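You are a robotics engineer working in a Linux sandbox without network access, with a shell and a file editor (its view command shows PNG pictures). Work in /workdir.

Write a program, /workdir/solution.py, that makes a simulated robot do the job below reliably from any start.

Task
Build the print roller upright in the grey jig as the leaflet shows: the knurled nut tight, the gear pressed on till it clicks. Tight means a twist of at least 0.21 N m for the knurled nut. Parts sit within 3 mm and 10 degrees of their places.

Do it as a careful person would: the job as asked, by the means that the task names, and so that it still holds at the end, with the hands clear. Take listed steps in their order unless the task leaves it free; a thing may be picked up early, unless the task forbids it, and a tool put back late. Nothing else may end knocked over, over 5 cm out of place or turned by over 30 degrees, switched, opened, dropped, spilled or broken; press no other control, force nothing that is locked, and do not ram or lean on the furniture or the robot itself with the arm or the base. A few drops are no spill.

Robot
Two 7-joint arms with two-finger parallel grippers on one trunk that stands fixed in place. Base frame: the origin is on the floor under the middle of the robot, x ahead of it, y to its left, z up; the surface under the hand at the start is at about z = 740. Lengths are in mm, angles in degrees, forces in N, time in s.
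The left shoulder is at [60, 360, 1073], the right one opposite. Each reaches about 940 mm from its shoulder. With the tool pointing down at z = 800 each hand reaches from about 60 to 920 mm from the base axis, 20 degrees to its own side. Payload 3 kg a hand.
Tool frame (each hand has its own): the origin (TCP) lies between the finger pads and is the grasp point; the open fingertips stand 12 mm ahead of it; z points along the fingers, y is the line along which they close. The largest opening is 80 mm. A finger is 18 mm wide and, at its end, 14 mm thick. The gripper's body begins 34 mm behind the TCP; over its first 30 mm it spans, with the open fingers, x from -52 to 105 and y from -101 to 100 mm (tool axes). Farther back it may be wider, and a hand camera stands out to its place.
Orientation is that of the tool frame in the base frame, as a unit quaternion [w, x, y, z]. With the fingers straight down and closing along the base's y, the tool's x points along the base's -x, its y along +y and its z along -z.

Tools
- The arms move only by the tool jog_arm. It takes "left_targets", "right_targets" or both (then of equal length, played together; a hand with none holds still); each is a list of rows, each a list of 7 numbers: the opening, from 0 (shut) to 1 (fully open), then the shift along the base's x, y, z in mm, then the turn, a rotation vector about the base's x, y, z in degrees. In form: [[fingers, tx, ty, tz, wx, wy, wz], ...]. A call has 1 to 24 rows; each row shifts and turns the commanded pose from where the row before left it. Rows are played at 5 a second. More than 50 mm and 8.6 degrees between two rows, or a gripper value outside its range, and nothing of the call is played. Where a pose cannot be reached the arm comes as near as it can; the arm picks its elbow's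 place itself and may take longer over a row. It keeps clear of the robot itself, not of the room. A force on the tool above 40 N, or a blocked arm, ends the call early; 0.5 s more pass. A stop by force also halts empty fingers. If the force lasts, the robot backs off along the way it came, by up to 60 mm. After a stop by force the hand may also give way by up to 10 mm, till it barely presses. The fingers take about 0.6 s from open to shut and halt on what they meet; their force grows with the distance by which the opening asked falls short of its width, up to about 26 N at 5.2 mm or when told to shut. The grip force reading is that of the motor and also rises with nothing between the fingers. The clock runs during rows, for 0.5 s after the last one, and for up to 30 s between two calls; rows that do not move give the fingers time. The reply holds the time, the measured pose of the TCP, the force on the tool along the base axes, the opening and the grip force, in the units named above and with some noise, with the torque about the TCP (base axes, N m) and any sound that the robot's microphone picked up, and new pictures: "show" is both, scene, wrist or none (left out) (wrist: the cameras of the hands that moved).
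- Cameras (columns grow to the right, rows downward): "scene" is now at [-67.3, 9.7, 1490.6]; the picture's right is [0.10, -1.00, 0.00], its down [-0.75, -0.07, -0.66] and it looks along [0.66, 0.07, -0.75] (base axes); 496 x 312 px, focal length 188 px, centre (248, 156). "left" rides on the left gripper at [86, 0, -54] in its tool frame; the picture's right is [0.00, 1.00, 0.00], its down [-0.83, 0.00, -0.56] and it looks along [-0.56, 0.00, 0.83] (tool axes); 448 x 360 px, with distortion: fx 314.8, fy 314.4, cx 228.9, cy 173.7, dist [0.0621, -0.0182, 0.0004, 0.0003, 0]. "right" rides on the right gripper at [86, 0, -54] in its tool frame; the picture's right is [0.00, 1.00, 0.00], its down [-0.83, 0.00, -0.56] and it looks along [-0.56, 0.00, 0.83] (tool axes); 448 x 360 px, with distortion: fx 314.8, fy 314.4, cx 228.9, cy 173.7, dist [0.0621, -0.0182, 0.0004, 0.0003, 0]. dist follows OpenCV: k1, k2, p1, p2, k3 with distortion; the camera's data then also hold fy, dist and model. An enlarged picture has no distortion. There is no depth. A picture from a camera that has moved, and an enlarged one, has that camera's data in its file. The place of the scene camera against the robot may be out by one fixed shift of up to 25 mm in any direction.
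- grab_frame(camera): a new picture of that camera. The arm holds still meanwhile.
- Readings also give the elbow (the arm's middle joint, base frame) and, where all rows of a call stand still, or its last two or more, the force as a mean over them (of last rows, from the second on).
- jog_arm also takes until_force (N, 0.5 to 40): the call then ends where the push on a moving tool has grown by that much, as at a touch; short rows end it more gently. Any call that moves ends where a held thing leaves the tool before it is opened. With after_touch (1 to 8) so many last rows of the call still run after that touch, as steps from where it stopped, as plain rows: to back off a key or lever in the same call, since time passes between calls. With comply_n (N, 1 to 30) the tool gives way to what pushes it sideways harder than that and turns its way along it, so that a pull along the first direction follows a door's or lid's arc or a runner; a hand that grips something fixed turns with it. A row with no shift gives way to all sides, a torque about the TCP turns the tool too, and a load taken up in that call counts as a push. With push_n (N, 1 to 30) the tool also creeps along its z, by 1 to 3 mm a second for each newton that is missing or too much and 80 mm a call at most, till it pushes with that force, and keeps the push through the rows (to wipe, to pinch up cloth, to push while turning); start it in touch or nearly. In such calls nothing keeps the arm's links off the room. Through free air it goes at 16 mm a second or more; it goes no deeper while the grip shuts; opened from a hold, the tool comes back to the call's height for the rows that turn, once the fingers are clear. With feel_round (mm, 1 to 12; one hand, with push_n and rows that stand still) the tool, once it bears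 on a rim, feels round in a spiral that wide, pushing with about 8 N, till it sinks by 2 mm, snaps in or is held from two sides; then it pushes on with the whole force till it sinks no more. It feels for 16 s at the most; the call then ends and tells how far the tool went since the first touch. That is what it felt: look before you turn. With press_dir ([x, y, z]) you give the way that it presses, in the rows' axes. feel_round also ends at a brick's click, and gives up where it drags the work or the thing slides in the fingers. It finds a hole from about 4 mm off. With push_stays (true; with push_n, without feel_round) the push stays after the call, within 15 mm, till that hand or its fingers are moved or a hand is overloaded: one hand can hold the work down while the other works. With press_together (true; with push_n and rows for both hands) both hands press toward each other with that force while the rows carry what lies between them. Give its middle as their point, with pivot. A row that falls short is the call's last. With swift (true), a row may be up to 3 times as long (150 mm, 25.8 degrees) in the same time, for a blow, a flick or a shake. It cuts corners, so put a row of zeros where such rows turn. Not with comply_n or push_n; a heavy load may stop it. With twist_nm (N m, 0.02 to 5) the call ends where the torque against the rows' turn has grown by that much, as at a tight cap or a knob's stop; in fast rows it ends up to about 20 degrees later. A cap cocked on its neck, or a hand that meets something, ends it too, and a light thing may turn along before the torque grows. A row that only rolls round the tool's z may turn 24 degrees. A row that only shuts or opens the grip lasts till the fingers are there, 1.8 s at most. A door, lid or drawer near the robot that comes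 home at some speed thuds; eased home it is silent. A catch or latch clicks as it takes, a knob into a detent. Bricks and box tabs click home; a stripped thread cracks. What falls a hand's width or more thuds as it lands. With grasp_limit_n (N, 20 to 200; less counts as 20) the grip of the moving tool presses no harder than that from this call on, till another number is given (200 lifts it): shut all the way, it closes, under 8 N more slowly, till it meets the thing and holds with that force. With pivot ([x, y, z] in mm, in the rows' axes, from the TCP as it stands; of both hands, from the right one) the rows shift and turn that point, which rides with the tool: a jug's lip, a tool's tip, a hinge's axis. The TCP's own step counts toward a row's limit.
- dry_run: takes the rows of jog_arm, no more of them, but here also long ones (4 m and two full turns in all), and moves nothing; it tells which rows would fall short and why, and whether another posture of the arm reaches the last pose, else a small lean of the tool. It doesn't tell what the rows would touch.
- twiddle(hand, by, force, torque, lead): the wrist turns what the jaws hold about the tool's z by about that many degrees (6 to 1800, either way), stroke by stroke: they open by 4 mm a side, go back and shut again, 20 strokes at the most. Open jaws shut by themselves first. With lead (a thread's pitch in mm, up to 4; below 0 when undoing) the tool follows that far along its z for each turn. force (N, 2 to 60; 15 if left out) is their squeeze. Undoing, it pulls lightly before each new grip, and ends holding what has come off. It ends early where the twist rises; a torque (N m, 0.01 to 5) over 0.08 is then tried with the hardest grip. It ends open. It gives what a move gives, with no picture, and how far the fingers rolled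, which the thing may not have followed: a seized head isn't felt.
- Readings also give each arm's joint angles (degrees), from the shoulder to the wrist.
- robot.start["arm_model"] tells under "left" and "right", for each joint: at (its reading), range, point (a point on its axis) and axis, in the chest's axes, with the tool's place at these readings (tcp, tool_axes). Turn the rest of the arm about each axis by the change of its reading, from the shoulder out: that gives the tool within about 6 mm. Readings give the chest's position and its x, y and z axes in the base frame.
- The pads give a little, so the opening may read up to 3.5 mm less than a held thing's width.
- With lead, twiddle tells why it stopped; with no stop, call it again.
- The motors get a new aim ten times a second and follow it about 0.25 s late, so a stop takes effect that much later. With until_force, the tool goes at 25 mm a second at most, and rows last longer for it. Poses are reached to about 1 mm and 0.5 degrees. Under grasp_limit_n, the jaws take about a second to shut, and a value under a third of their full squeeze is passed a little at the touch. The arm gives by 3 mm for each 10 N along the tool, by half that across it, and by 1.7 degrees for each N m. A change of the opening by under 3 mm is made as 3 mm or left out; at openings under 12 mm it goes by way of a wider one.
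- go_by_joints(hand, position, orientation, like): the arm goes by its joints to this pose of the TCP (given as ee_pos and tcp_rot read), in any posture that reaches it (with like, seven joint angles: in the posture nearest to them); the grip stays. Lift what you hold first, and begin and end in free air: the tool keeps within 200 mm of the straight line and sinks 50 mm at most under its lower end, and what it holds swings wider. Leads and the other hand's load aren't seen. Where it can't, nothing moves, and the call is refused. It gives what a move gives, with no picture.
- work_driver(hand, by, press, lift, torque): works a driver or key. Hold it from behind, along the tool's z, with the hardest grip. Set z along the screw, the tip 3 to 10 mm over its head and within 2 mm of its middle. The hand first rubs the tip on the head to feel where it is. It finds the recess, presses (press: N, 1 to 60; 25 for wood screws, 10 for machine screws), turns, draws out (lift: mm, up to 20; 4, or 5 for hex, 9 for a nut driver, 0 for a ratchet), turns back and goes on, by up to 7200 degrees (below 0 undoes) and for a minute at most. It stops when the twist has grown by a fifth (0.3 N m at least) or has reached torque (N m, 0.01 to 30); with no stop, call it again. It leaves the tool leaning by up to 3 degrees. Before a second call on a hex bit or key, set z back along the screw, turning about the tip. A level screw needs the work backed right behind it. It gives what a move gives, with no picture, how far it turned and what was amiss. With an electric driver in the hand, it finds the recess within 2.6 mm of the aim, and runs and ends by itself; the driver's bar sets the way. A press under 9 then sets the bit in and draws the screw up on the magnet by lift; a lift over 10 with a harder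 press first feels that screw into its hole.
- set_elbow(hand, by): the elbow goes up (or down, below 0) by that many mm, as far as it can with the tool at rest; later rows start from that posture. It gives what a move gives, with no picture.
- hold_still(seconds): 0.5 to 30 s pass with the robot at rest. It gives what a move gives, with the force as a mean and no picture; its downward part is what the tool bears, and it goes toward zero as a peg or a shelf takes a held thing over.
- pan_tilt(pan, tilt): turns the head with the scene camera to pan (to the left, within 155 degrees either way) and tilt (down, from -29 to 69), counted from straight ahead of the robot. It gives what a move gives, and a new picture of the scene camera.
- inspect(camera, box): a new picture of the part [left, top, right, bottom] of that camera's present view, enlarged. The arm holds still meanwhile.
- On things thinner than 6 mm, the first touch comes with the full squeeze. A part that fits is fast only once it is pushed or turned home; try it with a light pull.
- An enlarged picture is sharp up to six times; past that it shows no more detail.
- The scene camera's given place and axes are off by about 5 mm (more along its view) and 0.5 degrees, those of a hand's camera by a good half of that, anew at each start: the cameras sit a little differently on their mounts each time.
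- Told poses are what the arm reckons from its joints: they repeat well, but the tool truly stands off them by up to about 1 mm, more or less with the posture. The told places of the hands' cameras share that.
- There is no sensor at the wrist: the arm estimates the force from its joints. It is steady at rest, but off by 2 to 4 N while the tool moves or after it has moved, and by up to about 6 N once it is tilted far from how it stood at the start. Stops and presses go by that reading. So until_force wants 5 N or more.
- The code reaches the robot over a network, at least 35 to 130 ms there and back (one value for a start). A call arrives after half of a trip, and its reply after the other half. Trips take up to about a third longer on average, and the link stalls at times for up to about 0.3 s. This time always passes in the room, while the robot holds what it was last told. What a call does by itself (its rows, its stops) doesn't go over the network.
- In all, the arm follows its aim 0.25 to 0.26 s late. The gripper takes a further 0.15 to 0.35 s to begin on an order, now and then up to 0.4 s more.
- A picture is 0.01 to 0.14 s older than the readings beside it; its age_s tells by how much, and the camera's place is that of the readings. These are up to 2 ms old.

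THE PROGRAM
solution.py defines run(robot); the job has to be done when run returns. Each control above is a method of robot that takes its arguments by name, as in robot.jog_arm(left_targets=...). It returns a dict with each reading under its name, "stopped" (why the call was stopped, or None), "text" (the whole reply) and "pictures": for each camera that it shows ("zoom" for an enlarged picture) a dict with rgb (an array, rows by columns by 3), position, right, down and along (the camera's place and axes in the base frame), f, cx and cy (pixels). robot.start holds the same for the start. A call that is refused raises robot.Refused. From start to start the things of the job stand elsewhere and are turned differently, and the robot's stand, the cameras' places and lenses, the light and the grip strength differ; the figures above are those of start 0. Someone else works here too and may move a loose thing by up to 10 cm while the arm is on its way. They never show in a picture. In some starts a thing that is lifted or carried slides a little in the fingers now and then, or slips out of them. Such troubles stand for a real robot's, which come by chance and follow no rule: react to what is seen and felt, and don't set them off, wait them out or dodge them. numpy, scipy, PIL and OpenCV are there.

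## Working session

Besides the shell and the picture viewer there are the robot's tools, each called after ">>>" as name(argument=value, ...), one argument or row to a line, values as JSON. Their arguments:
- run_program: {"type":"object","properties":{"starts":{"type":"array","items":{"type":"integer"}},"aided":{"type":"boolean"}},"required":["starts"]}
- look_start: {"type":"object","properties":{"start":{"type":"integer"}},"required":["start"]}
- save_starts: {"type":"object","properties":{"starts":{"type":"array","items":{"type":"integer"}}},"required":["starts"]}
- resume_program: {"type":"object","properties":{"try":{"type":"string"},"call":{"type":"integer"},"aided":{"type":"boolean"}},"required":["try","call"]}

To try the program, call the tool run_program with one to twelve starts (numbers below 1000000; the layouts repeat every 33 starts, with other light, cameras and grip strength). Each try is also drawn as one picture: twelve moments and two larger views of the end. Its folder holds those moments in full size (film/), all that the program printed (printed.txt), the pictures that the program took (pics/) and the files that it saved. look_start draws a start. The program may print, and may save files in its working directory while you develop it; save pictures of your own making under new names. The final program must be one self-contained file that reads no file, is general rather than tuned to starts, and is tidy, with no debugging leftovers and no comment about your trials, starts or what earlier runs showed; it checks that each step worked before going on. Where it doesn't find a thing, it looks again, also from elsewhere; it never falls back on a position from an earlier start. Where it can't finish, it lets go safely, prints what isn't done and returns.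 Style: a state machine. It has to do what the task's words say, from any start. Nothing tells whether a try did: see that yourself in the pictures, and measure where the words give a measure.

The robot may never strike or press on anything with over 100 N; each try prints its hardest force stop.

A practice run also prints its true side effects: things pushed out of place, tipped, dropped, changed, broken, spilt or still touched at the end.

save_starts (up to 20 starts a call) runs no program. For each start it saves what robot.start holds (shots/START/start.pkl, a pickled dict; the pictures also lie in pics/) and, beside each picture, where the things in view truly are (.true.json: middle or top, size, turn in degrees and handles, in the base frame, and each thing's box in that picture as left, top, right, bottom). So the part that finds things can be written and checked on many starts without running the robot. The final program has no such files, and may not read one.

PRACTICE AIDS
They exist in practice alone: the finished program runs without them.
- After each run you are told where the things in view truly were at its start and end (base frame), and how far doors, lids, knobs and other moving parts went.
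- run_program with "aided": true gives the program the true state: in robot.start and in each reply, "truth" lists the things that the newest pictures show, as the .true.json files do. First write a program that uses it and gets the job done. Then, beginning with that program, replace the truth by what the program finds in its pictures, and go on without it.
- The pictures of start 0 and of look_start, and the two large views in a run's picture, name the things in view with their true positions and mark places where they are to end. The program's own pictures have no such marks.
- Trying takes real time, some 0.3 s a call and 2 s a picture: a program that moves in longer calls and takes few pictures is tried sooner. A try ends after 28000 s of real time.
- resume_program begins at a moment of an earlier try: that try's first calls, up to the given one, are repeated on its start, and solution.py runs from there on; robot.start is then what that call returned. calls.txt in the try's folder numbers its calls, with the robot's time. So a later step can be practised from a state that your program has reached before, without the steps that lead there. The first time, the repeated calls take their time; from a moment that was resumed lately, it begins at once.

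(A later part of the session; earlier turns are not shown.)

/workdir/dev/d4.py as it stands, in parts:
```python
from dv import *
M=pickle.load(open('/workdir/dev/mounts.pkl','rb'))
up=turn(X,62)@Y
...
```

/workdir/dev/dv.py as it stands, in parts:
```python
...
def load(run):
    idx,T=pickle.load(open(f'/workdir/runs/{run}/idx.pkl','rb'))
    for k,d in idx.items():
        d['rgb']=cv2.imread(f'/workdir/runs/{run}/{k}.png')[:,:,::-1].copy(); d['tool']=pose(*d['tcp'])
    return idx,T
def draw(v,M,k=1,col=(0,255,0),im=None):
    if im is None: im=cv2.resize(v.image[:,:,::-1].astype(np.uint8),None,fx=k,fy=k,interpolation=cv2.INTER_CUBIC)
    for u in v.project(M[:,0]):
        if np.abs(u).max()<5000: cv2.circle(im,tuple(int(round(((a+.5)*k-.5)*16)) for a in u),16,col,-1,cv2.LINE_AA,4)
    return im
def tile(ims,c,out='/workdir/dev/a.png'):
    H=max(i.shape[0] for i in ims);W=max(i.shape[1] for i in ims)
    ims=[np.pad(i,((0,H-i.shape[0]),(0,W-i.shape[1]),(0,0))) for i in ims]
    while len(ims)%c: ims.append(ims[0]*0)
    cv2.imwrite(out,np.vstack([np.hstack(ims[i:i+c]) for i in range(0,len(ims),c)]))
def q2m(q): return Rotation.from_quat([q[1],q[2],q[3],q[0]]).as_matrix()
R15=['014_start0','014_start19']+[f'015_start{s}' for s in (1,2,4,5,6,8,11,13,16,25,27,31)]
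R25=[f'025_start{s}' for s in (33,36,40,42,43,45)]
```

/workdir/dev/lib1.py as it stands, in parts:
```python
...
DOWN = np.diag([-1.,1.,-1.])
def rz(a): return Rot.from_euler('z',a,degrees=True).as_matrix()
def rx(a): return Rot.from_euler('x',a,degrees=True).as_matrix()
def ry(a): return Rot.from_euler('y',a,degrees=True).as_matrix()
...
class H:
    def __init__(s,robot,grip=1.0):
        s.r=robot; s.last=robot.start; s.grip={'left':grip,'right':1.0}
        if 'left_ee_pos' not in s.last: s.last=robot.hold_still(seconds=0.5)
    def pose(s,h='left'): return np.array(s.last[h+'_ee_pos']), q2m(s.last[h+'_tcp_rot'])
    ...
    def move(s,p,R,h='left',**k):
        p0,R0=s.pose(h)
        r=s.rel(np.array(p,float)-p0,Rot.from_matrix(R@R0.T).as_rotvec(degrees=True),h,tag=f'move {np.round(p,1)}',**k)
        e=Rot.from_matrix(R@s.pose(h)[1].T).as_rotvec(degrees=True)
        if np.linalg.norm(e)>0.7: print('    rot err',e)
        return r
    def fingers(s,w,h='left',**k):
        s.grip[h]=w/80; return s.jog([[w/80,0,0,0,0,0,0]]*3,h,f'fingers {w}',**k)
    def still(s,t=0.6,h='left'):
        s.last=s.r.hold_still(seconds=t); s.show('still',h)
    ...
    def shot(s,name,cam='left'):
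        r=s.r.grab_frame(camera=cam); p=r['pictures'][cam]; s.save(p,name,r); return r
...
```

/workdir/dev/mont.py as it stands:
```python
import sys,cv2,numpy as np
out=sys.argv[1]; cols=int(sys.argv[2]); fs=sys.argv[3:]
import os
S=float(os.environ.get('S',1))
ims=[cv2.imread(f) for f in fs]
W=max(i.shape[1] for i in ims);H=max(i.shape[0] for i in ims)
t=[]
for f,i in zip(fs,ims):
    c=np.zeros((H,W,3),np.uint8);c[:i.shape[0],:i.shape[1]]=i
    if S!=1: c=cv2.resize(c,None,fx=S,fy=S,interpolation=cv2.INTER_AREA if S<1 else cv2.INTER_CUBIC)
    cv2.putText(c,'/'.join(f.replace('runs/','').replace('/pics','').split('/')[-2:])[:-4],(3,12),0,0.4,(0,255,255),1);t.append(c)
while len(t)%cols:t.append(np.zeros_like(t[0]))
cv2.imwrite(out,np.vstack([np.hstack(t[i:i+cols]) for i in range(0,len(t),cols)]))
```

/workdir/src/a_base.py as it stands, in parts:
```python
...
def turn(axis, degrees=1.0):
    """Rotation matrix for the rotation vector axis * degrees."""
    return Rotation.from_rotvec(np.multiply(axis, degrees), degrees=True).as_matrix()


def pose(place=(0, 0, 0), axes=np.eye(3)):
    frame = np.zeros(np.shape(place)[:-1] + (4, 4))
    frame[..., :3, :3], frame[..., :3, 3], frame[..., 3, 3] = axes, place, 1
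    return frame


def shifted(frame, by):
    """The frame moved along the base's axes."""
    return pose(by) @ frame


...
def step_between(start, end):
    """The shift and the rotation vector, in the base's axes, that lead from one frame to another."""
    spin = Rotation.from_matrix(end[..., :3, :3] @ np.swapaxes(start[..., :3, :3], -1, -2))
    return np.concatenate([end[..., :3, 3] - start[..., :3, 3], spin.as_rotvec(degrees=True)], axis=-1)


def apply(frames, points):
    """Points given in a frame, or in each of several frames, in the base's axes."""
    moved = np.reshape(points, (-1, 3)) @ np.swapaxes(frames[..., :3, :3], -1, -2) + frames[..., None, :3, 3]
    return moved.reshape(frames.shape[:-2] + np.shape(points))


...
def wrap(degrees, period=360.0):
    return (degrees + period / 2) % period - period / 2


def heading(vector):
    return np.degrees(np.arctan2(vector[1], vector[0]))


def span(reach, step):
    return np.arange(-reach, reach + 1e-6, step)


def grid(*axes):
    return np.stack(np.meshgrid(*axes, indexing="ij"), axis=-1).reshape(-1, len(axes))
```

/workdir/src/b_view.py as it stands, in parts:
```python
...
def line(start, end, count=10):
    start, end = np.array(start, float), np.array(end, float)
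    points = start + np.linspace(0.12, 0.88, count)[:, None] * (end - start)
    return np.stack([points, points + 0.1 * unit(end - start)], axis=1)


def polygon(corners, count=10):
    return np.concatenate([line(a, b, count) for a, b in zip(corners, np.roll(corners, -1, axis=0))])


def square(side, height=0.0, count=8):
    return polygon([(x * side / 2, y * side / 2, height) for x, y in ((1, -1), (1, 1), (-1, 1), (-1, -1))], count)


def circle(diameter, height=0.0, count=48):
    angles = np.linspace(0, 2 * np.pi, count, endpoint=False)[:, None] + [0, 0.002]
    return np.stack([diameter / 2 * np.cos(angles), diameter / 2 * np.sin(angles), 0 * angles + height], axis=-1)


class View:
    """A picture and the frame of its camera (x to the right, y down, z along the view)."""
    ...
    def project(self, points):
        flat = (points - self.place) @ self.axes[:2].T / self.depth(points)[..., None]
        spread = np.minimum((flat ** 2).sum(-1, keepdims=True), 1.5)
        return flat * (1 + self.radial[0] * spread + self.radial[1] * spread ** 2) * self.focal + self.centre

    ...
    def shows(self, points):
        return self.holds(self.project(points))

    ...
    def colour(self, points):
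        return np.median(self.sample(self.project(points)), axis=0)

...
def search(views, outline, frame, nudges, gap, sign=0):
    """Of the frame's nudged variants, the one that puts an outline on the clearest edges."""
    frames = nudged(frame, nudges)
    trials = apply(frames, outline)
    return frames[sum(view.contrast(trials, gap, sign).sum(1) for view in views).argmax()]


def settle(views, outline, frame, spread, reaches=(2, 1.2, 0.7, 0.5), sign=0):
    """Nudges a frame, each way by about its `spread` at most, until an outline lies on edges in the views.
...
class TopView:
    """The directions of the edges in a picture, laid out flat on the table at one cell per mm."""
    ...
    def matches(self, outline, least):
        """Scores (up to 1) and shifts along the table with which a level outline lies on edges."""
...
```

View /workdir/dev/a.png

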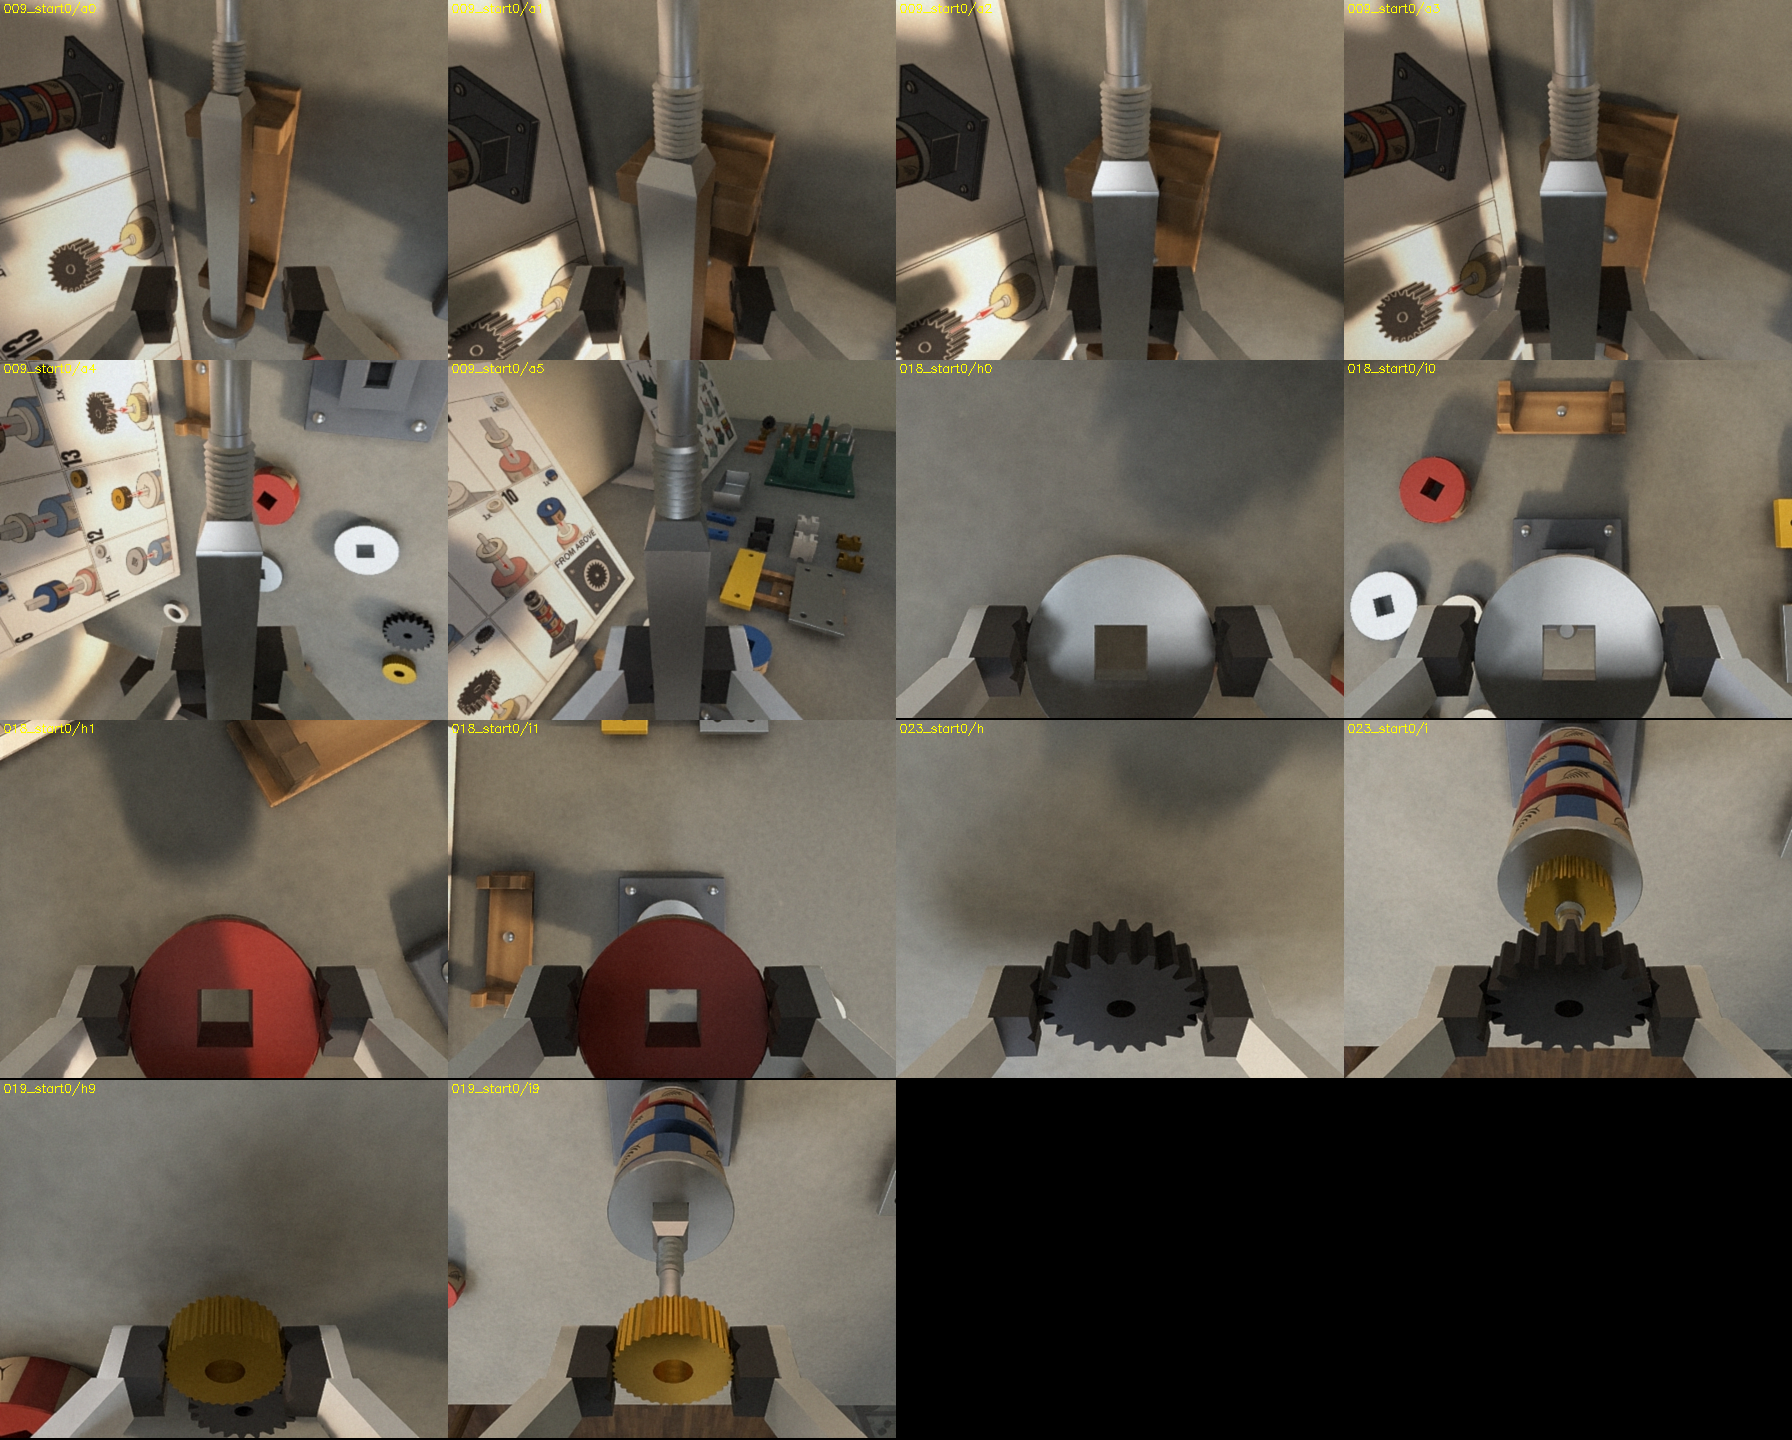

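```bash
cd /workdir/dev && cat > d5.py <<'EOF'
from dv import *
M=pickle.load(open('/workdir/dev/mounts.pkl','rb'))
def flanks(x0,w0,x1,w1,n,top=1): return np.concatenate([line((x0,s*w0,w0*top),(x1,s*w1,w1*top),n) for s in(-1,1)])
def rung(x,w,n=6): return line((x,-w,w),(x,w,w),n)
def arc(x): return (circle(28,x,24)@turn(Y,90).T)[7:18]
parts=dict(shaft=flanks(-64,7,52,7,24),pb=rung(52,7),py=flanks(52,7,58,4.7,3),pt=rung(58,4.7),foot=flanks(-85,6,-70,6,5),fc=rung(-86,6),fe=rung(-90,4.5),c0=arc(-68),c1=arc(-64),pin=flanks(74,3.5,87,3.5,5,0))
o=np.concatenate(list(parts.values()))
ims=[];res={k:[] for k in parts}
for run in R15:
    idx,T=load(run)
    vs=[View(idx[s],idx[s]['tool']@M[run]) for s in ('sp0','sp0_-1','sp0_1') if s in idx]
    S=np.array([k[1] for k in T if 'spindle' in k[0]][-1])
    f=search(vs,o,pose(S),grid(span(4,1),span(4,1),0,0,0,0),1.0)
    g,sh=settle(vs,o,f,(3,3,3,0,2,2))
    print(run,step_between(pose(S),g),round(sh,2))
    for k in('pb','pt','fc','fe','c0','c1'):
        h,s=settle(vs,parts[k],g,(3,0,0,0,0,0),(1.5,1,.5)); res[k].append([step_between(g,h)[0],s])
    if len(ims)<6: ims+=[draw(v,apply(g,o),1.4) for v in vs]
for k in res:
    if res[k]: print(k,np.median(res[k],0),np.std(res[k],0))
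for n in('a3','a4','a5'):
    p=pickle.load(open(f'/workdir/runs/009_start0/{n}.pkl','rb')); v=View(p,M['014_start0'])
    f=pose((0,0,2),turn(X,180))
    f=search([v],o,f,grid(span(8,1),span(1,1),span(6,1),0,span(6,2),0),0.7)
    g,sh=settle([v],o,f,(3,1,3,0,3,1),(1,.6,.4)); print(step_between(pose((0,0,0),turn(X,180)),g),sh,[t for t in p['truth'] if 'spind' in t['name']], p.get('last',{}).get('left_ee_pos'))
    ims.append(draw(v,apply(g,o),1.4))
tile(ims,3)
EOF
python d5.py
```

```text
014_start0 [-0.31 -0.04 -0.66  0.    0.35  0.13] 0.9
014_start19 [ 0.53  0.44  0.23  0.    0.3  -0.28] 0.88
015_start1 [-0.   -0.34  0.04  0.    0.24  0.41] 0.91
015_start2 [1.   0.28 0.69 0.   0.03 0.07] 0.9
015_start4 [-0.86 -0.21 -0.42  0.    0.42  0.3 ] 0.91
015_start5 [0.01 0.15 0.02 0.   0.24 0.2 ] 0.89
015_start6 [ 1.24 -1.25 -0.29  0.    0.07  0.01] 0.89
015_start8 [1.53 0.13 0.23 0.   0.07 0.44] 0.89
015_start11 [-0.43 -1.55 -0.2   0.    0.31  0.19] 0.9
015_start13 [ 0.09 -0.37 -0.05  0.    0.21 -0.07] 0.93
015_start16 [-1.    1.93 -0.3   0.    0.38  0.41] 0.89
015_start25 [ 0.22  0.19  0.19  0.    0.24 -0.18] 0.94
015_start27 [-0.42 -0.51 -0.5   0.    0.33 -0.21] 0.93
015_start31 [0.63 0.49 0.14 0.   0.11 0.35] 0.9
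pb [-0.04  1.  ] [0.01 0.  ]
pt [-0.01  1.  ] [0.04 0.02]
fc [-0.99  0.92] [0.19 0.26]
fe [-0.01  1.  ] [0. 0.]
c0 [-0.06  0.95] [0.01 0.04]
c1 [0.06 1.  ] [0.01 0.02]
[-2.67 -0.16  1.52  0.   -0.05  0.08] 0.7833333333333333 [{'name': 'square spindle', 'centre': [763.0, 270.0, 784.0], 'size': [28.0, 28.0, 180.0], 'yaw': 90.0, 'tilt': 90, 'foot_top_z': [766.0, 803.0]}] [764.9, 269.3, 785.3]
[-2.62 -0.14  1.39  0.   -0.08  0.05] 0.8 [{'name': 'square spindle', 'centre': [703.0, 160.0, 955.0], 'size': [28.0, 28.0, 180.0], 'yaw': 90.0, 'tilt': 90, 'foot_top_z': [937.0, 974.0]}] [704.7, 159.4, 955.8]
[-1.49 -0.11  1.69 -0.    0.26 -0.01] 0.9666666666666667 [{'name': 'square spindle', 'centre': [706.0, 160.0, 954.0], 'size': [28.0, 28.0, 180.0], 'yaw': 22.0, 'tilt': 0, 'foot_top_z': [864.0, 1044.0]}] [704.4, 159.3, 956.1]
```

View /workdir/dev/a.png

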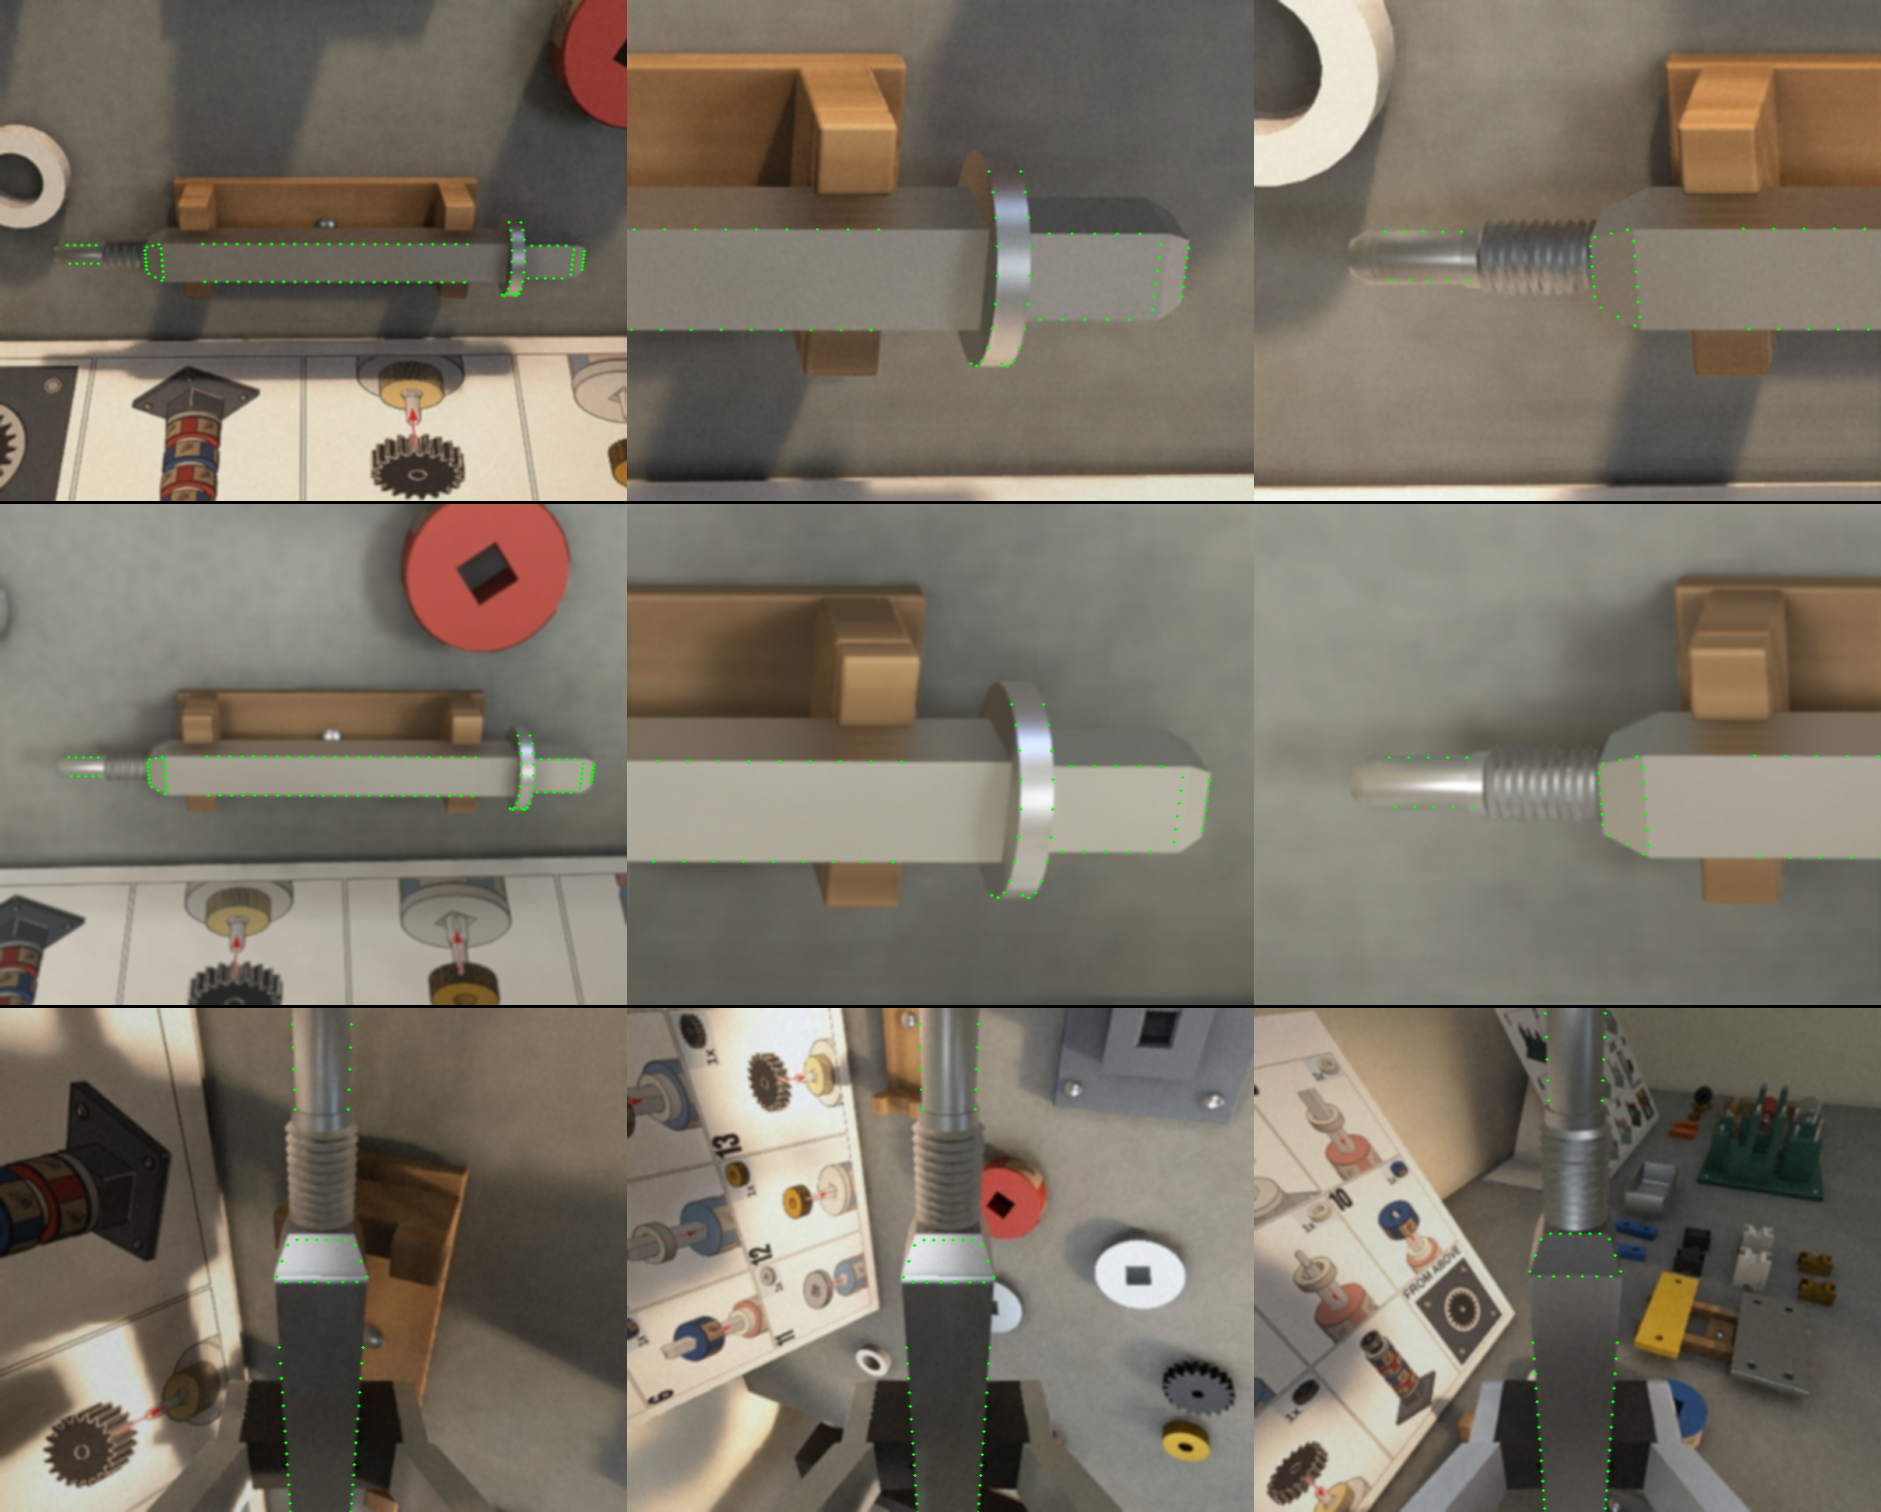

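```bash
cd /workdir && cat > src/d_things.py <<'EOF'


# ---------------------------------------------------------------- the things of the job
# A solid is (frame, half sizes, rounding): a box whose footprint is widened by `rounding` all round.

def box(low, high):
    return pose(np.add(low, high) / 2), np.subtract(high, low) / 2, 0.0


def drum(diameter, low, high):
    return pose((0, 0, (low + high) / 2)), np.array([0, 0, (high - low) / 2]), diameter / 2


def placed(frame, solids):
    return [(frame @ own, half, rounding) for own, half, rounding in solids]


@dataclass(frozen=True, eq=False)
class Kind:
    name: str
    width: float            # between the fingers
    height: float           # of its frame over the table
    period: float           # the turn after which it looks the same; 0 if it is round
    outline: np.ndarray     # its edges as seen from above, in its frame
    sketch: np.ndarray      # a rough, level outline to search for
    solids: list
    tint: tuple = ((-9, -9, -9), (9, 9, 9))     # bounds of brightness, redness and blueness against the table


@dataclass(eq=False)
class Thing:
    kind: Kind
    frame: np.ndarray

    @property
    def place(self):
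        return self.frame[:3, 3]


def part(name, width, height, period, rim, hole, *tint):
    """A kind of flat part with a hole. Its frame lies in the middle of its top face."""
    sketch = np.concatenate([circle(width, count=64), circle(2 * norm(hole[:, 0], axis=1).mean(), count=32)])
    return Kind(name, width, height, period, np.concatenate([rim, hole]), sketch, [drum(width + 1, -height, 0)], tint)


def teeth(count, root, tip):
    corners = ((-0.34, root), (-0.16, tip), (0.16, tip), (0.34, root))
    return polygon([turn(Z, (tooth + share) * 360 / count) @ X * radius
                    for tooth in range(count) for share, radius in corners], 1)


def flanks(start, end, count):
    """A line and its mirror image across the x-z plane."""
    return np.concatenate([line(start, end, count) * [1, side, 1] for side in (1, -1)])


def rung(x, half_width, height, count=6):
    return line((x, -half_width, height), (x, half_width, height), count)


DISC = part("bearer disc", 52.6, 8, 90, circle(52.6), square(14.8), (-0.6, -0.15, -0.2), (1.5, 0.15, 0.22))
RED = part("red ring", 50.8, 20, 90, circle(50.0), square(14.8), (-1.2, 0.45, -0.4), (0.6, 1.5, 0.2))
BLUE = part("blue ring", 50.8, 20, 90, circle(50.0), square(14.8), (-1.2, -0.9, 0.24), (0.6, -0.15, 0.9))
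SPACER = part("white spacer", 36.0, 9, 0, circle(36.0), circle(20.8), (0.0, -0.15, -0.2), (1.5, 0.15, 0.25))
NUT = part("knurled nut", 31.5, 12, 0, circle(31.5), circle(10.4), (-1.0, 0.0, -1.6), (0.8, 0.45, -0.4))
GEAR = part("gear", 43.5, 11, 18, teeth(20, 18, 22), circle(7.7, count=24), (-2.0, -0.15, -0.15), (-0.25, 0.15, 0.22))
PARTS = [DISC, RED, SPACER, BLUE, SPACER, RED, SPACER, BLUE, DISC, NUT, GEAR]

# The spindle's frame lies in its middle, x toward its tip. The jig's lies on top of its socket.
SPINDLE = Kind("spindle", 14.0, 29, 360,
               np.concatenate([flanks((-64, 7, 7), (60, 7, 7), 24), flanks((52, 7, 7), (58, 4.7, 4.7), 3),
                               flanks((-87, 6, 6), (-70, 6, 6), 5), flanks((74, 3.5, 0), (87, 3.5, 0), 5),
                               rung(52, 7, 7), rung(58, 4.7, 4.7), rung(-87, 6, 6), rung(-90, 4.5, 4.5),
                               *(circle(28, x, 24)[7:18] @ turn(Y, -90) for x in (-68, -64))]),
               np.concatenate([flanks((-70, 7, 3), (60, 7, 3), 24), flanks((-90, 6, 3), (-70, 6, 3), 8),
                               flanks((58, 4, 3), (90, 4, 3), 6), rung(-90, 6, 3, 8), rung(54, 7, 3),
                               rung(-69, 14, 3, 10), rung(-63, 14, 3, 10)]),
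               [box((-90, -7, -7), (90, 7, 7)), box((-68, -14, -14), (-64, 14, 14))])
JIG = Kind("jig", 40.0, 30, 90, np.concatenate([square(40, 0, 8), square(12.5, -1, 12)]),
           np.concatenate([square(40, 0, 12), square(13.5, 0, 6)]),
           [box((-45, -45, -30), (45, 45, -21)), box((-20, -20, -30), (20, 20, 0))])
COLLAR, TIP = 6.0, 160.0    # heights of the standing spindle's collar and tip over the jig


def has_colour(view, kind, frame):
    """Whether the face around a part's hole has the colour of its kind, and is lighter than the hole."""
    face, table, hole = (np.log(view.colour(apply(frame, circle(size)[:, 0])) + 5)
                         for size in (0.75 * kind.width, kind.width + 40, 3))
    red, green, blue = face - table
    tint = np.array([(red + green + blue) / 3, red - green, blue - green])
    return (tint > kind.tint[0]).all() and (tint < kind.tint[1]).all() and face.mean() > hole.mean()


def spot(top_view, kind):
    """Frames at which a thing of a kind may lie, the likeliest first."""
    yaws = [0] if kind in PARTS else np.arange(0, kind.period, 5)
    turned = [pose((0, 0, TABLE + kind.height), turn(Z, wrap(yaw, kind.period or 360))) for yaw in yaws]
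    found = [(score, shifted(frame, shift)) for frame in turned
             for score, shift in top_view.matches(apply(frame, kind.sketch), 0.35 if kind in PARTS else 0.48)]
    frames = [frame for _, frame in sorted(found, key=lambda match: -match[0])]
    return [frame for frame in frames if has_colour(top_view.view, kind, frame)] if kind in PARTS else frames[:3]


def measure(view, kind, frame):
    """The exact frame of a thing that lies within some mm of a frame, and how well its edges show there."""
    yaws = span(kind.period / 2, kind.period / 16) if kind in PARTS and kind.period else span(4, 1)
    frame = search([view], kind.outline, frame, grid(span(7.5, 1.25), span(7.5, 1.25), 0, 0, 0, yaws), 1.2)
    return settle([view], kind.outline, frame, (3, 3, 0, 0, 0, 5 * bool(kind.period)))
EOF
cd dev && cat > d6.py <<'EOF'
from dv import *
M=pickle.load(open('/workdir/dev/mounts.pkl','rb'))
NM={DISC:'bearer',RED:'red print',BLUE:'blue print',SPACER:'white sp',NUT:'knurled',GEAR:'black dr',SPINDLE:'square sp',JIG:'square sp'}
st={k:[] for k in NM}; fp={k:[] for k in NM}
t0=time.time();n=0
for run in R15+R25:
    idx,T=load(run); seen=set()
    for s in ('s0','s1','s2','s3','leafA','s'):
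        if s not in idx: continue
        d=idx[s]; v=View(d,d['tool']@M[run]); tv=TopView(v); n+=1
        for k,name in NM.items():
            tr=[(np.array(c)+([2,-135,1] if k is JIG else 0),t['yaw']) for (nm,c),t in T.items() if nm.startswith(name)]
            for f in spot(tv,k):
                g,sh=measure(v,k,f); c,yaw=min(tr,key=lambda t:norm((t[0]-g[:3,3])[:2])) if tr else (np.zeros(3),0)
                e=norm((c-g[:3,3])[:2]); vis=v.shows(apply(g,k.outline[:,0])).mean(); ey=abs(wrap(heading(g[:,0])-yaw,k.period)) if k.period else 0
                if e<8 and ey<60: st[k].append([sh,e,ey,vis]); seen.add(tuple(c))
                else: fp[k].append((round(float(sh),2),round(float(vis),2),run[4:],s,g[:2,3].astype(int).tolist()))
    if run in R15: print(run,len(seen),end='; ')
print((time.time()-t0)/n)
for k in NM:
    a=np.array(st[k]); print(k.name,len(a),' min',a.min(0),' p10',np.percentile(a,10,axis=0),' med',np.median(a,0),' max',a.max(0))
    print('  fp',len(fp[k]),sorted(fp[k])[::-1][:4])
EOF
python d6.py
```

```text
014_start0 13; 014_start19 13; 015_start1 13; 015_start2 13; 015_start4 13; 015_start5 13; 015_start6 13; 015_start8 13; 015_start11 13; 015_start13 13; 015_start16 13; 015_start25 13; 015_start27 13; 015_start31 13; 4.23041769391612
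bearer disc 71  min [0.84 0.37 0.   0.49]  p10 [0.9  0.72 0.12 0.8 ]  med [0.99 1.44 0.68 1.  ]  max [1.   4.85 2.9  1.  ]
  fp 89 [(0.62, 1.0, 'start5', 'leafA', [628, 267]), (0.6, 1.0, 'start42', 's', [816, 292]), (0.6, 1.0, 'start4', 'leafA', [715, 189]), (0.59, 1.0, 'start8', 'leafA', [613, 246])]
red ring 61  min [0.57 0.18 0.03 0.55]  p10 [0.68 0.79 0.13 0.93]  med [0.75 1.8  0.45 1.  ]  max [0.91 5.34 4.19 1.  ]
  fp 0 []
blue ring 78  min [0.64 0.4  0.01 0.56]  p10 [0.69 0.66 0.15 0.91]  med [0.76 1.5  0.66 1.  ]  max [0.91 5.74 4.93 1.  ]
  fp 0 []
white spacer 116  min [0.7  0.23 0.   0.48]  p10 [0.88 0.62 0.   1.  ]  med [0.99 1.52 0.   1.  ]  max [1.   4.93 0.   1.  ]
  fp 13 [(0.65, 1.0, 'start27', 'leafA', [903, 445]), (0.62, 1.0, 'start6', 'leafA', [955, 437]), (0.62, 1.0, 'start5', 'leafA', [950, 370]), (0.61, 1.0, 'start13', 'leafA', [955, 379])]
knurled nut 33  min [0.65 0.16 0.   0.88]  p10 [0.74 0.35 0.   1.  ]  med [0.88 1.19 0.   1.  ]  max [1.   5.25 0.   1.  ]
  fp 7 [(0.62, 1.0, 'start4', 'leafA', [574, 417]), (0.53, 1.0, 'start16', 'leafA', [590, 486]), (0.5, 1.0, 'start27', 'leafA', [629, 444]), (0.46, 1.0, 'start0', 'leafA', [642, 376])]
gear 35  min [0.51 0.04 0.74 0.72]  p10 [0.57 0.63 1.43 0.91]  med [0.65 1.72 2.65 1.  ]  max [0.76 4.31 5.48 1.  ]
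  fp 18 [(0.49, 1.0, 'start16', 'leafA', [677, 487]), (0.46, 1.0, 'start27', 'leafA', [540, 445]), (0.45, 1.0, 'start25', 'leafA', [629, 371]), (0.43, 1.0, 'start6', 'leafA', [590, 444])]
spindle 41  min [0.7  0.14 0.   0.88]  p10 [0.84 0.44 0.04 0.95]  med [0.89 1.27 0.14 1.  ]  max [0.97 3.2  0.55 1.  ]
  fp 6 [(0.64, 1.0, 'start4', 'leafA', [698, 318]), (0.61, 1.0, 'start2', 's3', [679, 269]), (0.61, 1.0, 'start13', 's3', [730, 270]), (0.57, 1.0, 'start4', 's3', [680, 320])]
jig 144  min [0.59 0.34 0.01 0.9 ]  p10 [0.83 0.57 0.05 1.  ]  med [0.95 1.43 0.34 1.  ]  max [1.   4.79 1.39 1.  ]
  fp 0 []
```

```bash
cd /workdir && ls runs/017_start0 runs/017_start0/film runs/016* | head -60
```

```text
runs/016_start0:
a.pkl
a.png
b.pkl
b.png
c.pkl
c.png
calls.txt
film
film.png
pics
printed.txt
solution.py

runs/017_start0:
a.pkl
a.png
b.pkl
b.png
c.pkl
c.png
calls.txt
film
film.png
pics
printed.txt
r.pkl
r.png
solution.py

runs/017_start0/film:
00_0s.png
01_7s.png
02_18s.png
03_24s.png
04_35s.png
05_42s.png
06_53s.png
07_59s.png
08_70s.png
09_76s.png
10_88s.png
11_88s.png
```

```bash
cd /workdir/dev && cat > d7.py <<'EOF'
from dv import *
M=pickle.load(open('/workdir/dev/mounts.pkl','rb'))
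idx,T=load(R15[3]); print(list(idx))
for k,nm,Ds in((RED,'red',(48,48.5,49,49.5,50,50.5)),(BLUE,'blu',(48,48.5,49,49.5,50,50.5)),(NUT,'knu',(30,30.5,31,31.5,32)),(DISC,'bea',(52,52.3,52.6,53))):
    out=[]
    for run in R15:
        idx,T=load(run); key=[s for s in idx if s.startswith('p_'+nm)]
        if not key: continue
        d=idx[key[0]]; v=View(d,d['tool']@M[run])
        t=min((t for t in d['truth'] if t['name'].startswith(nm)),key=lambda t:norm(v.project(np.array(t['centre']))-v.size/2))
        f,_=measure(v,k,pose((*t['centre'][:2],TABLE+k.height),turn(Z,t['yaw'])))
        out.append([settle([v],circle(D),f,(1,1,0,0,0,0),(.6,.5))[1] for D in Ds])
    print(k.name,Ds,np.mean(out,0))
EOF
python d7.py; cd ..; S=1 python dev/mont.py dev/a.png 2 runs/017_start0/film/0[3-8]*.png
```

```text
['s0', 's0_0', 's0_1', 's0_2', 's0_3', 's1', 's1_0', 's1_1', 's1_2', 's1_3', 's2', 's2_0', 's2_1', 's2_2', 's2_3', 's3', 's3_0', 's3_1', 's3_2', 's3_3', 'leafA', 'leafB', 'sp0', 'sp0w', 'sp0_-1', 'sp0_1', 'j0', 'j1', 'j2', 'j3', 'j4', 'p_bearer', 'p_red', 'p_white', 'p_blue']
red ring (48, 48.5, 49, 49.5, 50, 50.5) [0.06 0.06 0.15 0.34 0.5  0.71]
blue ring (48, 48.5, 49, 49.5, 50, 50.5) [0.06 0.07 0.08 0.39 0.47 0.79]
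knurled nut (30, 30.5, 31, 31.5, 32) [0.39 0.53 0.69 0.78 0.67]
bearer disc (52, 52.3, 52.6, 53) [0.58 0.71 0.93 0.97]
```

View /workdir/dev/a.png

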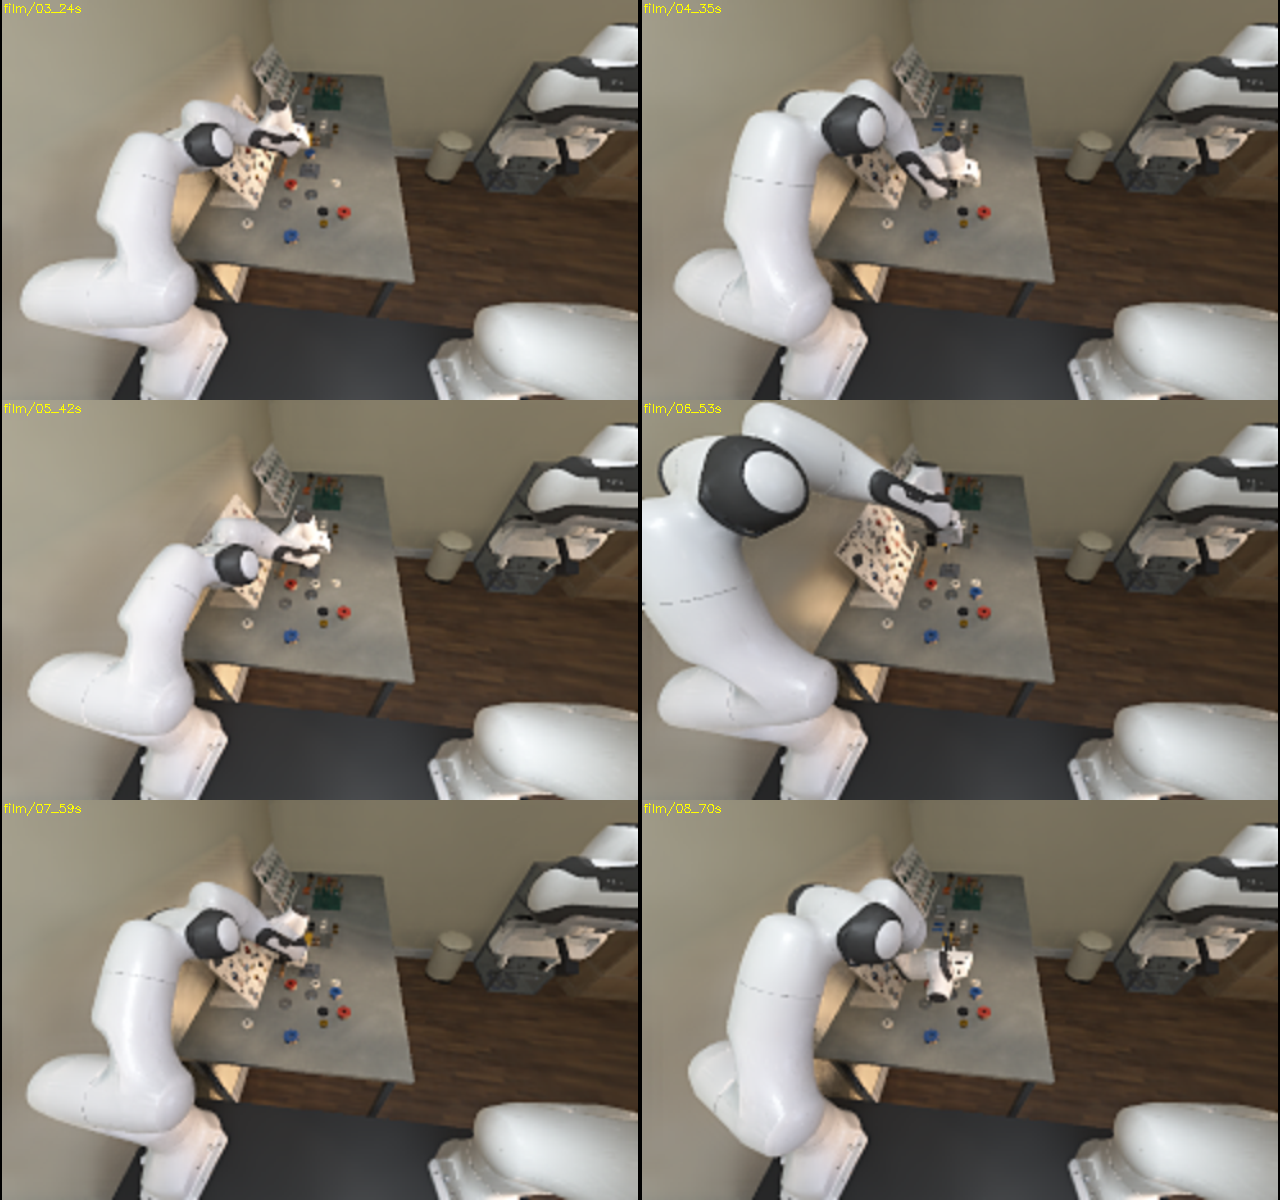

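```bash
cd /workdir/dev && sed -i 's/(48,48.5,49,49.5,50,50.5)/(50.5,50.8,51.1,51.4,51.7,52,52.3)/g; s/(52,52.3,52.6,53)/(52.3,52.6,52.9,53.2,53.5)/' d7.py && python d7.py | tail -4; cd ..; cat dev/lib1.py > solution.py; cat >> solution.py <<'EOF'
def lean(az,th): return rz(az)@ry(-th)@rz(180)@DOWN
def run(robot):
    h=H(robot,1)
    h.move([500,-330,1030],DOWN,'right')
    h.move([500,150,1050],DOWN)
    R=rx(56)@rz(90)@DOWN@rz(180)
    R=lean(90,0)
    h.move([500,-300,1100],lean(270,-56),'right'); h.still(); h.shot('a','right')
    h.move([500,150,1050],lean(90,0)); h.still(); h.shot('b','right')
    h.move([500,150,1050],lean(0,0)); h.still(); h.shot('c','right')
    h.fingers(30); h.move([500,150,1050],lean(45,0)); h.still(); h.shot('d','right')
EOF
```

```text
red ring (50.5, 50.8, 51.1, 51.4, 51.7, 52, 52.3) [0.71 0.82 0.96 0.97 0.99 0.97 0.84]
blue ring (50.5, 50.8, 51.1, 51.4, 51.7, 52, 52.3) [0.79 0.75 0.96 0.98 1.   0.97 0.89]
knurled nut (30, 30.5, 31, 31.5, 32) [0.39 0.53 0.69 0.78 0.67]
bearer disc (52.3, 52.6, 52.9, 53.2, 53.5) [0.71 0.93 0.95 0.96 0.84]
```

>>> run_program(
  starts=[0],
  aided=true,
)

```text
start 0: the program ran to its end; ended at 21 s after 15 calls; force stops 0; side effects: none; picture: runs/026_start0/film.png
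truly, at the start (base frame, mm): square spindle middle [763.0, 270.0, 769.0], turned 0.0 degrees; bearer disc middle [618.0, 109.0, 744.0], turned -75.0 degrees; red print ring middle [591.0, -108.0, 750.0], turned -66.0 degrees; white spacer middle [698.0, 13.0, 744.0], turned -93.0 degrees; blue print ring middle [400.0, 153.0, 750.0], turned 72.0 degrees; white spacer middle [443.0, 328.0, 744.0], turned -161.0 degrees; red print ring middle [658.0, 202.0, 750.0], turned 61.0 degrees; white spacer middle [871.0, 250.0, 744.0], turned -33.0 degrees; blue print ring middle [878.0, 150.0, 750.0], turned -6.0 degrees; bearer disc middle [558.0, 208.0, 744.0], turned 97.0 degrees; knurled nut middle [474.0, 44.0, 746.0], turned 86.0 degrees; black drive gear middle [532.0, 51.0, 745.0], turned -94.0 degrees; leaflet middle [727.0, 413.0, 873.0], turned 1.0 degrees
truly, at the end (base frame, mm): square spindle middle [763.0, 270.0, 769.0], turned 0.0 degrees; bearer disc middle [618.0, 109.0, 744.0], turned -75.0 degrees; red print ring middle [591.0, -108.0, 750.0], turned -66.0 degrees; white spacer middle [698.0, 13.0, 744.0], turned -93.0 degrees; blue print ring middle [400.0, 153.0, 750.0], turned 72.0 degrees; white spacer middle [443.0, 328.0, 744.0], turned -161.0 degrees; red print ring middle [658.0, 202.0, 750.0], turned 61.0 degrees; white spacer middle [871.0, 250.0, 744.0], turned -33.0 degrees; blue print ring middle [878.0, 150.0, 750.0], turned -6.0 degrees; bearer disc middle [558.0, 208.0, 744.0], turned 97.0 degrees; knurled nut middle [474.0, 44.0, 746.0], turned 86.0 degrees; black drive gear middle [532.0, 51.0, 745.0], turned -94.0 degrees; leaflet middle [727.0, 413.0, 873.0], turned 1.0 degrees
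   1.6 move [ 500 -330 1030]: p[499.8, -329.9, 1029.8] q[11, -15, -7, 142, -2, 53, 5] F[-1.3, -0.5, 0.7] T[0.18, -0.06, 0.09] w79.9 g0.0 
   2.9 move [ 500  150 1050]: p[499.9, 149.9, 1050.0] q[9, -9, 15, 131, 2, 57, 23] F[-1.2, 0.6, -1.2] T[-0.08, 0.01, 0.03] w79.9 g0.0 
   6.1 move [ 500 -300 1100]: p[499.9, -299.3, 1100.1] q[50, -26, -57, 138, 37, 65, -112] F[0.6, -2.0, -0.8] T[0.42, -0.07, 0.1] w79.9 g0.0 
   7.2 still: p[499.9, 149.9, 1049.9] q[9, -9, 15, 131, 2, 57, 23] F[-1.6, 0.2, -1.7] T[0.01, -0.12, 0.02] w79.9 g0.0 {'left_mean force': [-1.75, 0.22, -1.56]}
  10.2 move [ 500  150 1050]: p[499.9, 149.6, 1049.9] q[16, -8, 8, 131, 1, 57, -66] F[-0.5, -0.5, -0.1] T[-0.03, 0.01, 0.09] w79.9 g0.0 
  11.4 still: p[500.0, 149.8, 1049.9] q[16, -8, 8, 131, 1, 57, -65] F[-0.4, -0.5, 0.1] T[-0.04, 0.01, 0.09] w79.9 g0.0 {'left_mean force': [-0.5, -0.4, -0.07]}
  14.4 move [ 500  150 1050]: p[500.0, 149.9, 1049.8] q[22, -8, 2, 132, 0, 56, -154] F[-0.4, -1.3, -0.3] T[0.13, 0.0, 0.1] w79.9 g0.1 
  15.6 still: p[500.0, 149.8, 1049.8] q[22, -8, 2, 132, 0, 56, -154] F[-0.5, -1.1, -0.5] T[0.13, -0.03, 0.1] w79.9 g0.0 {'left_mean force': [-0.48, -1.12, -0.41]}
  17.6 fingers 30: p[500.0, 149.7, 1049.8] q[22, -8, 2, 132, 0, 56, -154] F[-0.5, -1.2, -0.5] T[0.13, -0.01, 0.08] w30.0 g0.1 {'left_mean force': [-0.5, -1.15, -0.43]}
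  19.3 move [ 500  150 1050]: p[499.7, 150.4, 1049.8] q[19, -9, 5, 132, 1, 56, -110] F[-1.0, -0.1, -0.2] T[-0.03, -0.07, 0.09] w30.0 g0.1 
  20.5 still: p[499.8, 150.4, 1049.7] q[19, -9, 5, 132, 1, 56, -110] F[-1.0, 0.0, -0.2] T[-0.03, -0.07, 0.09] w30.0 g0.1 {'left_mean force': [-0.88, -0.02, -0.23]}
```

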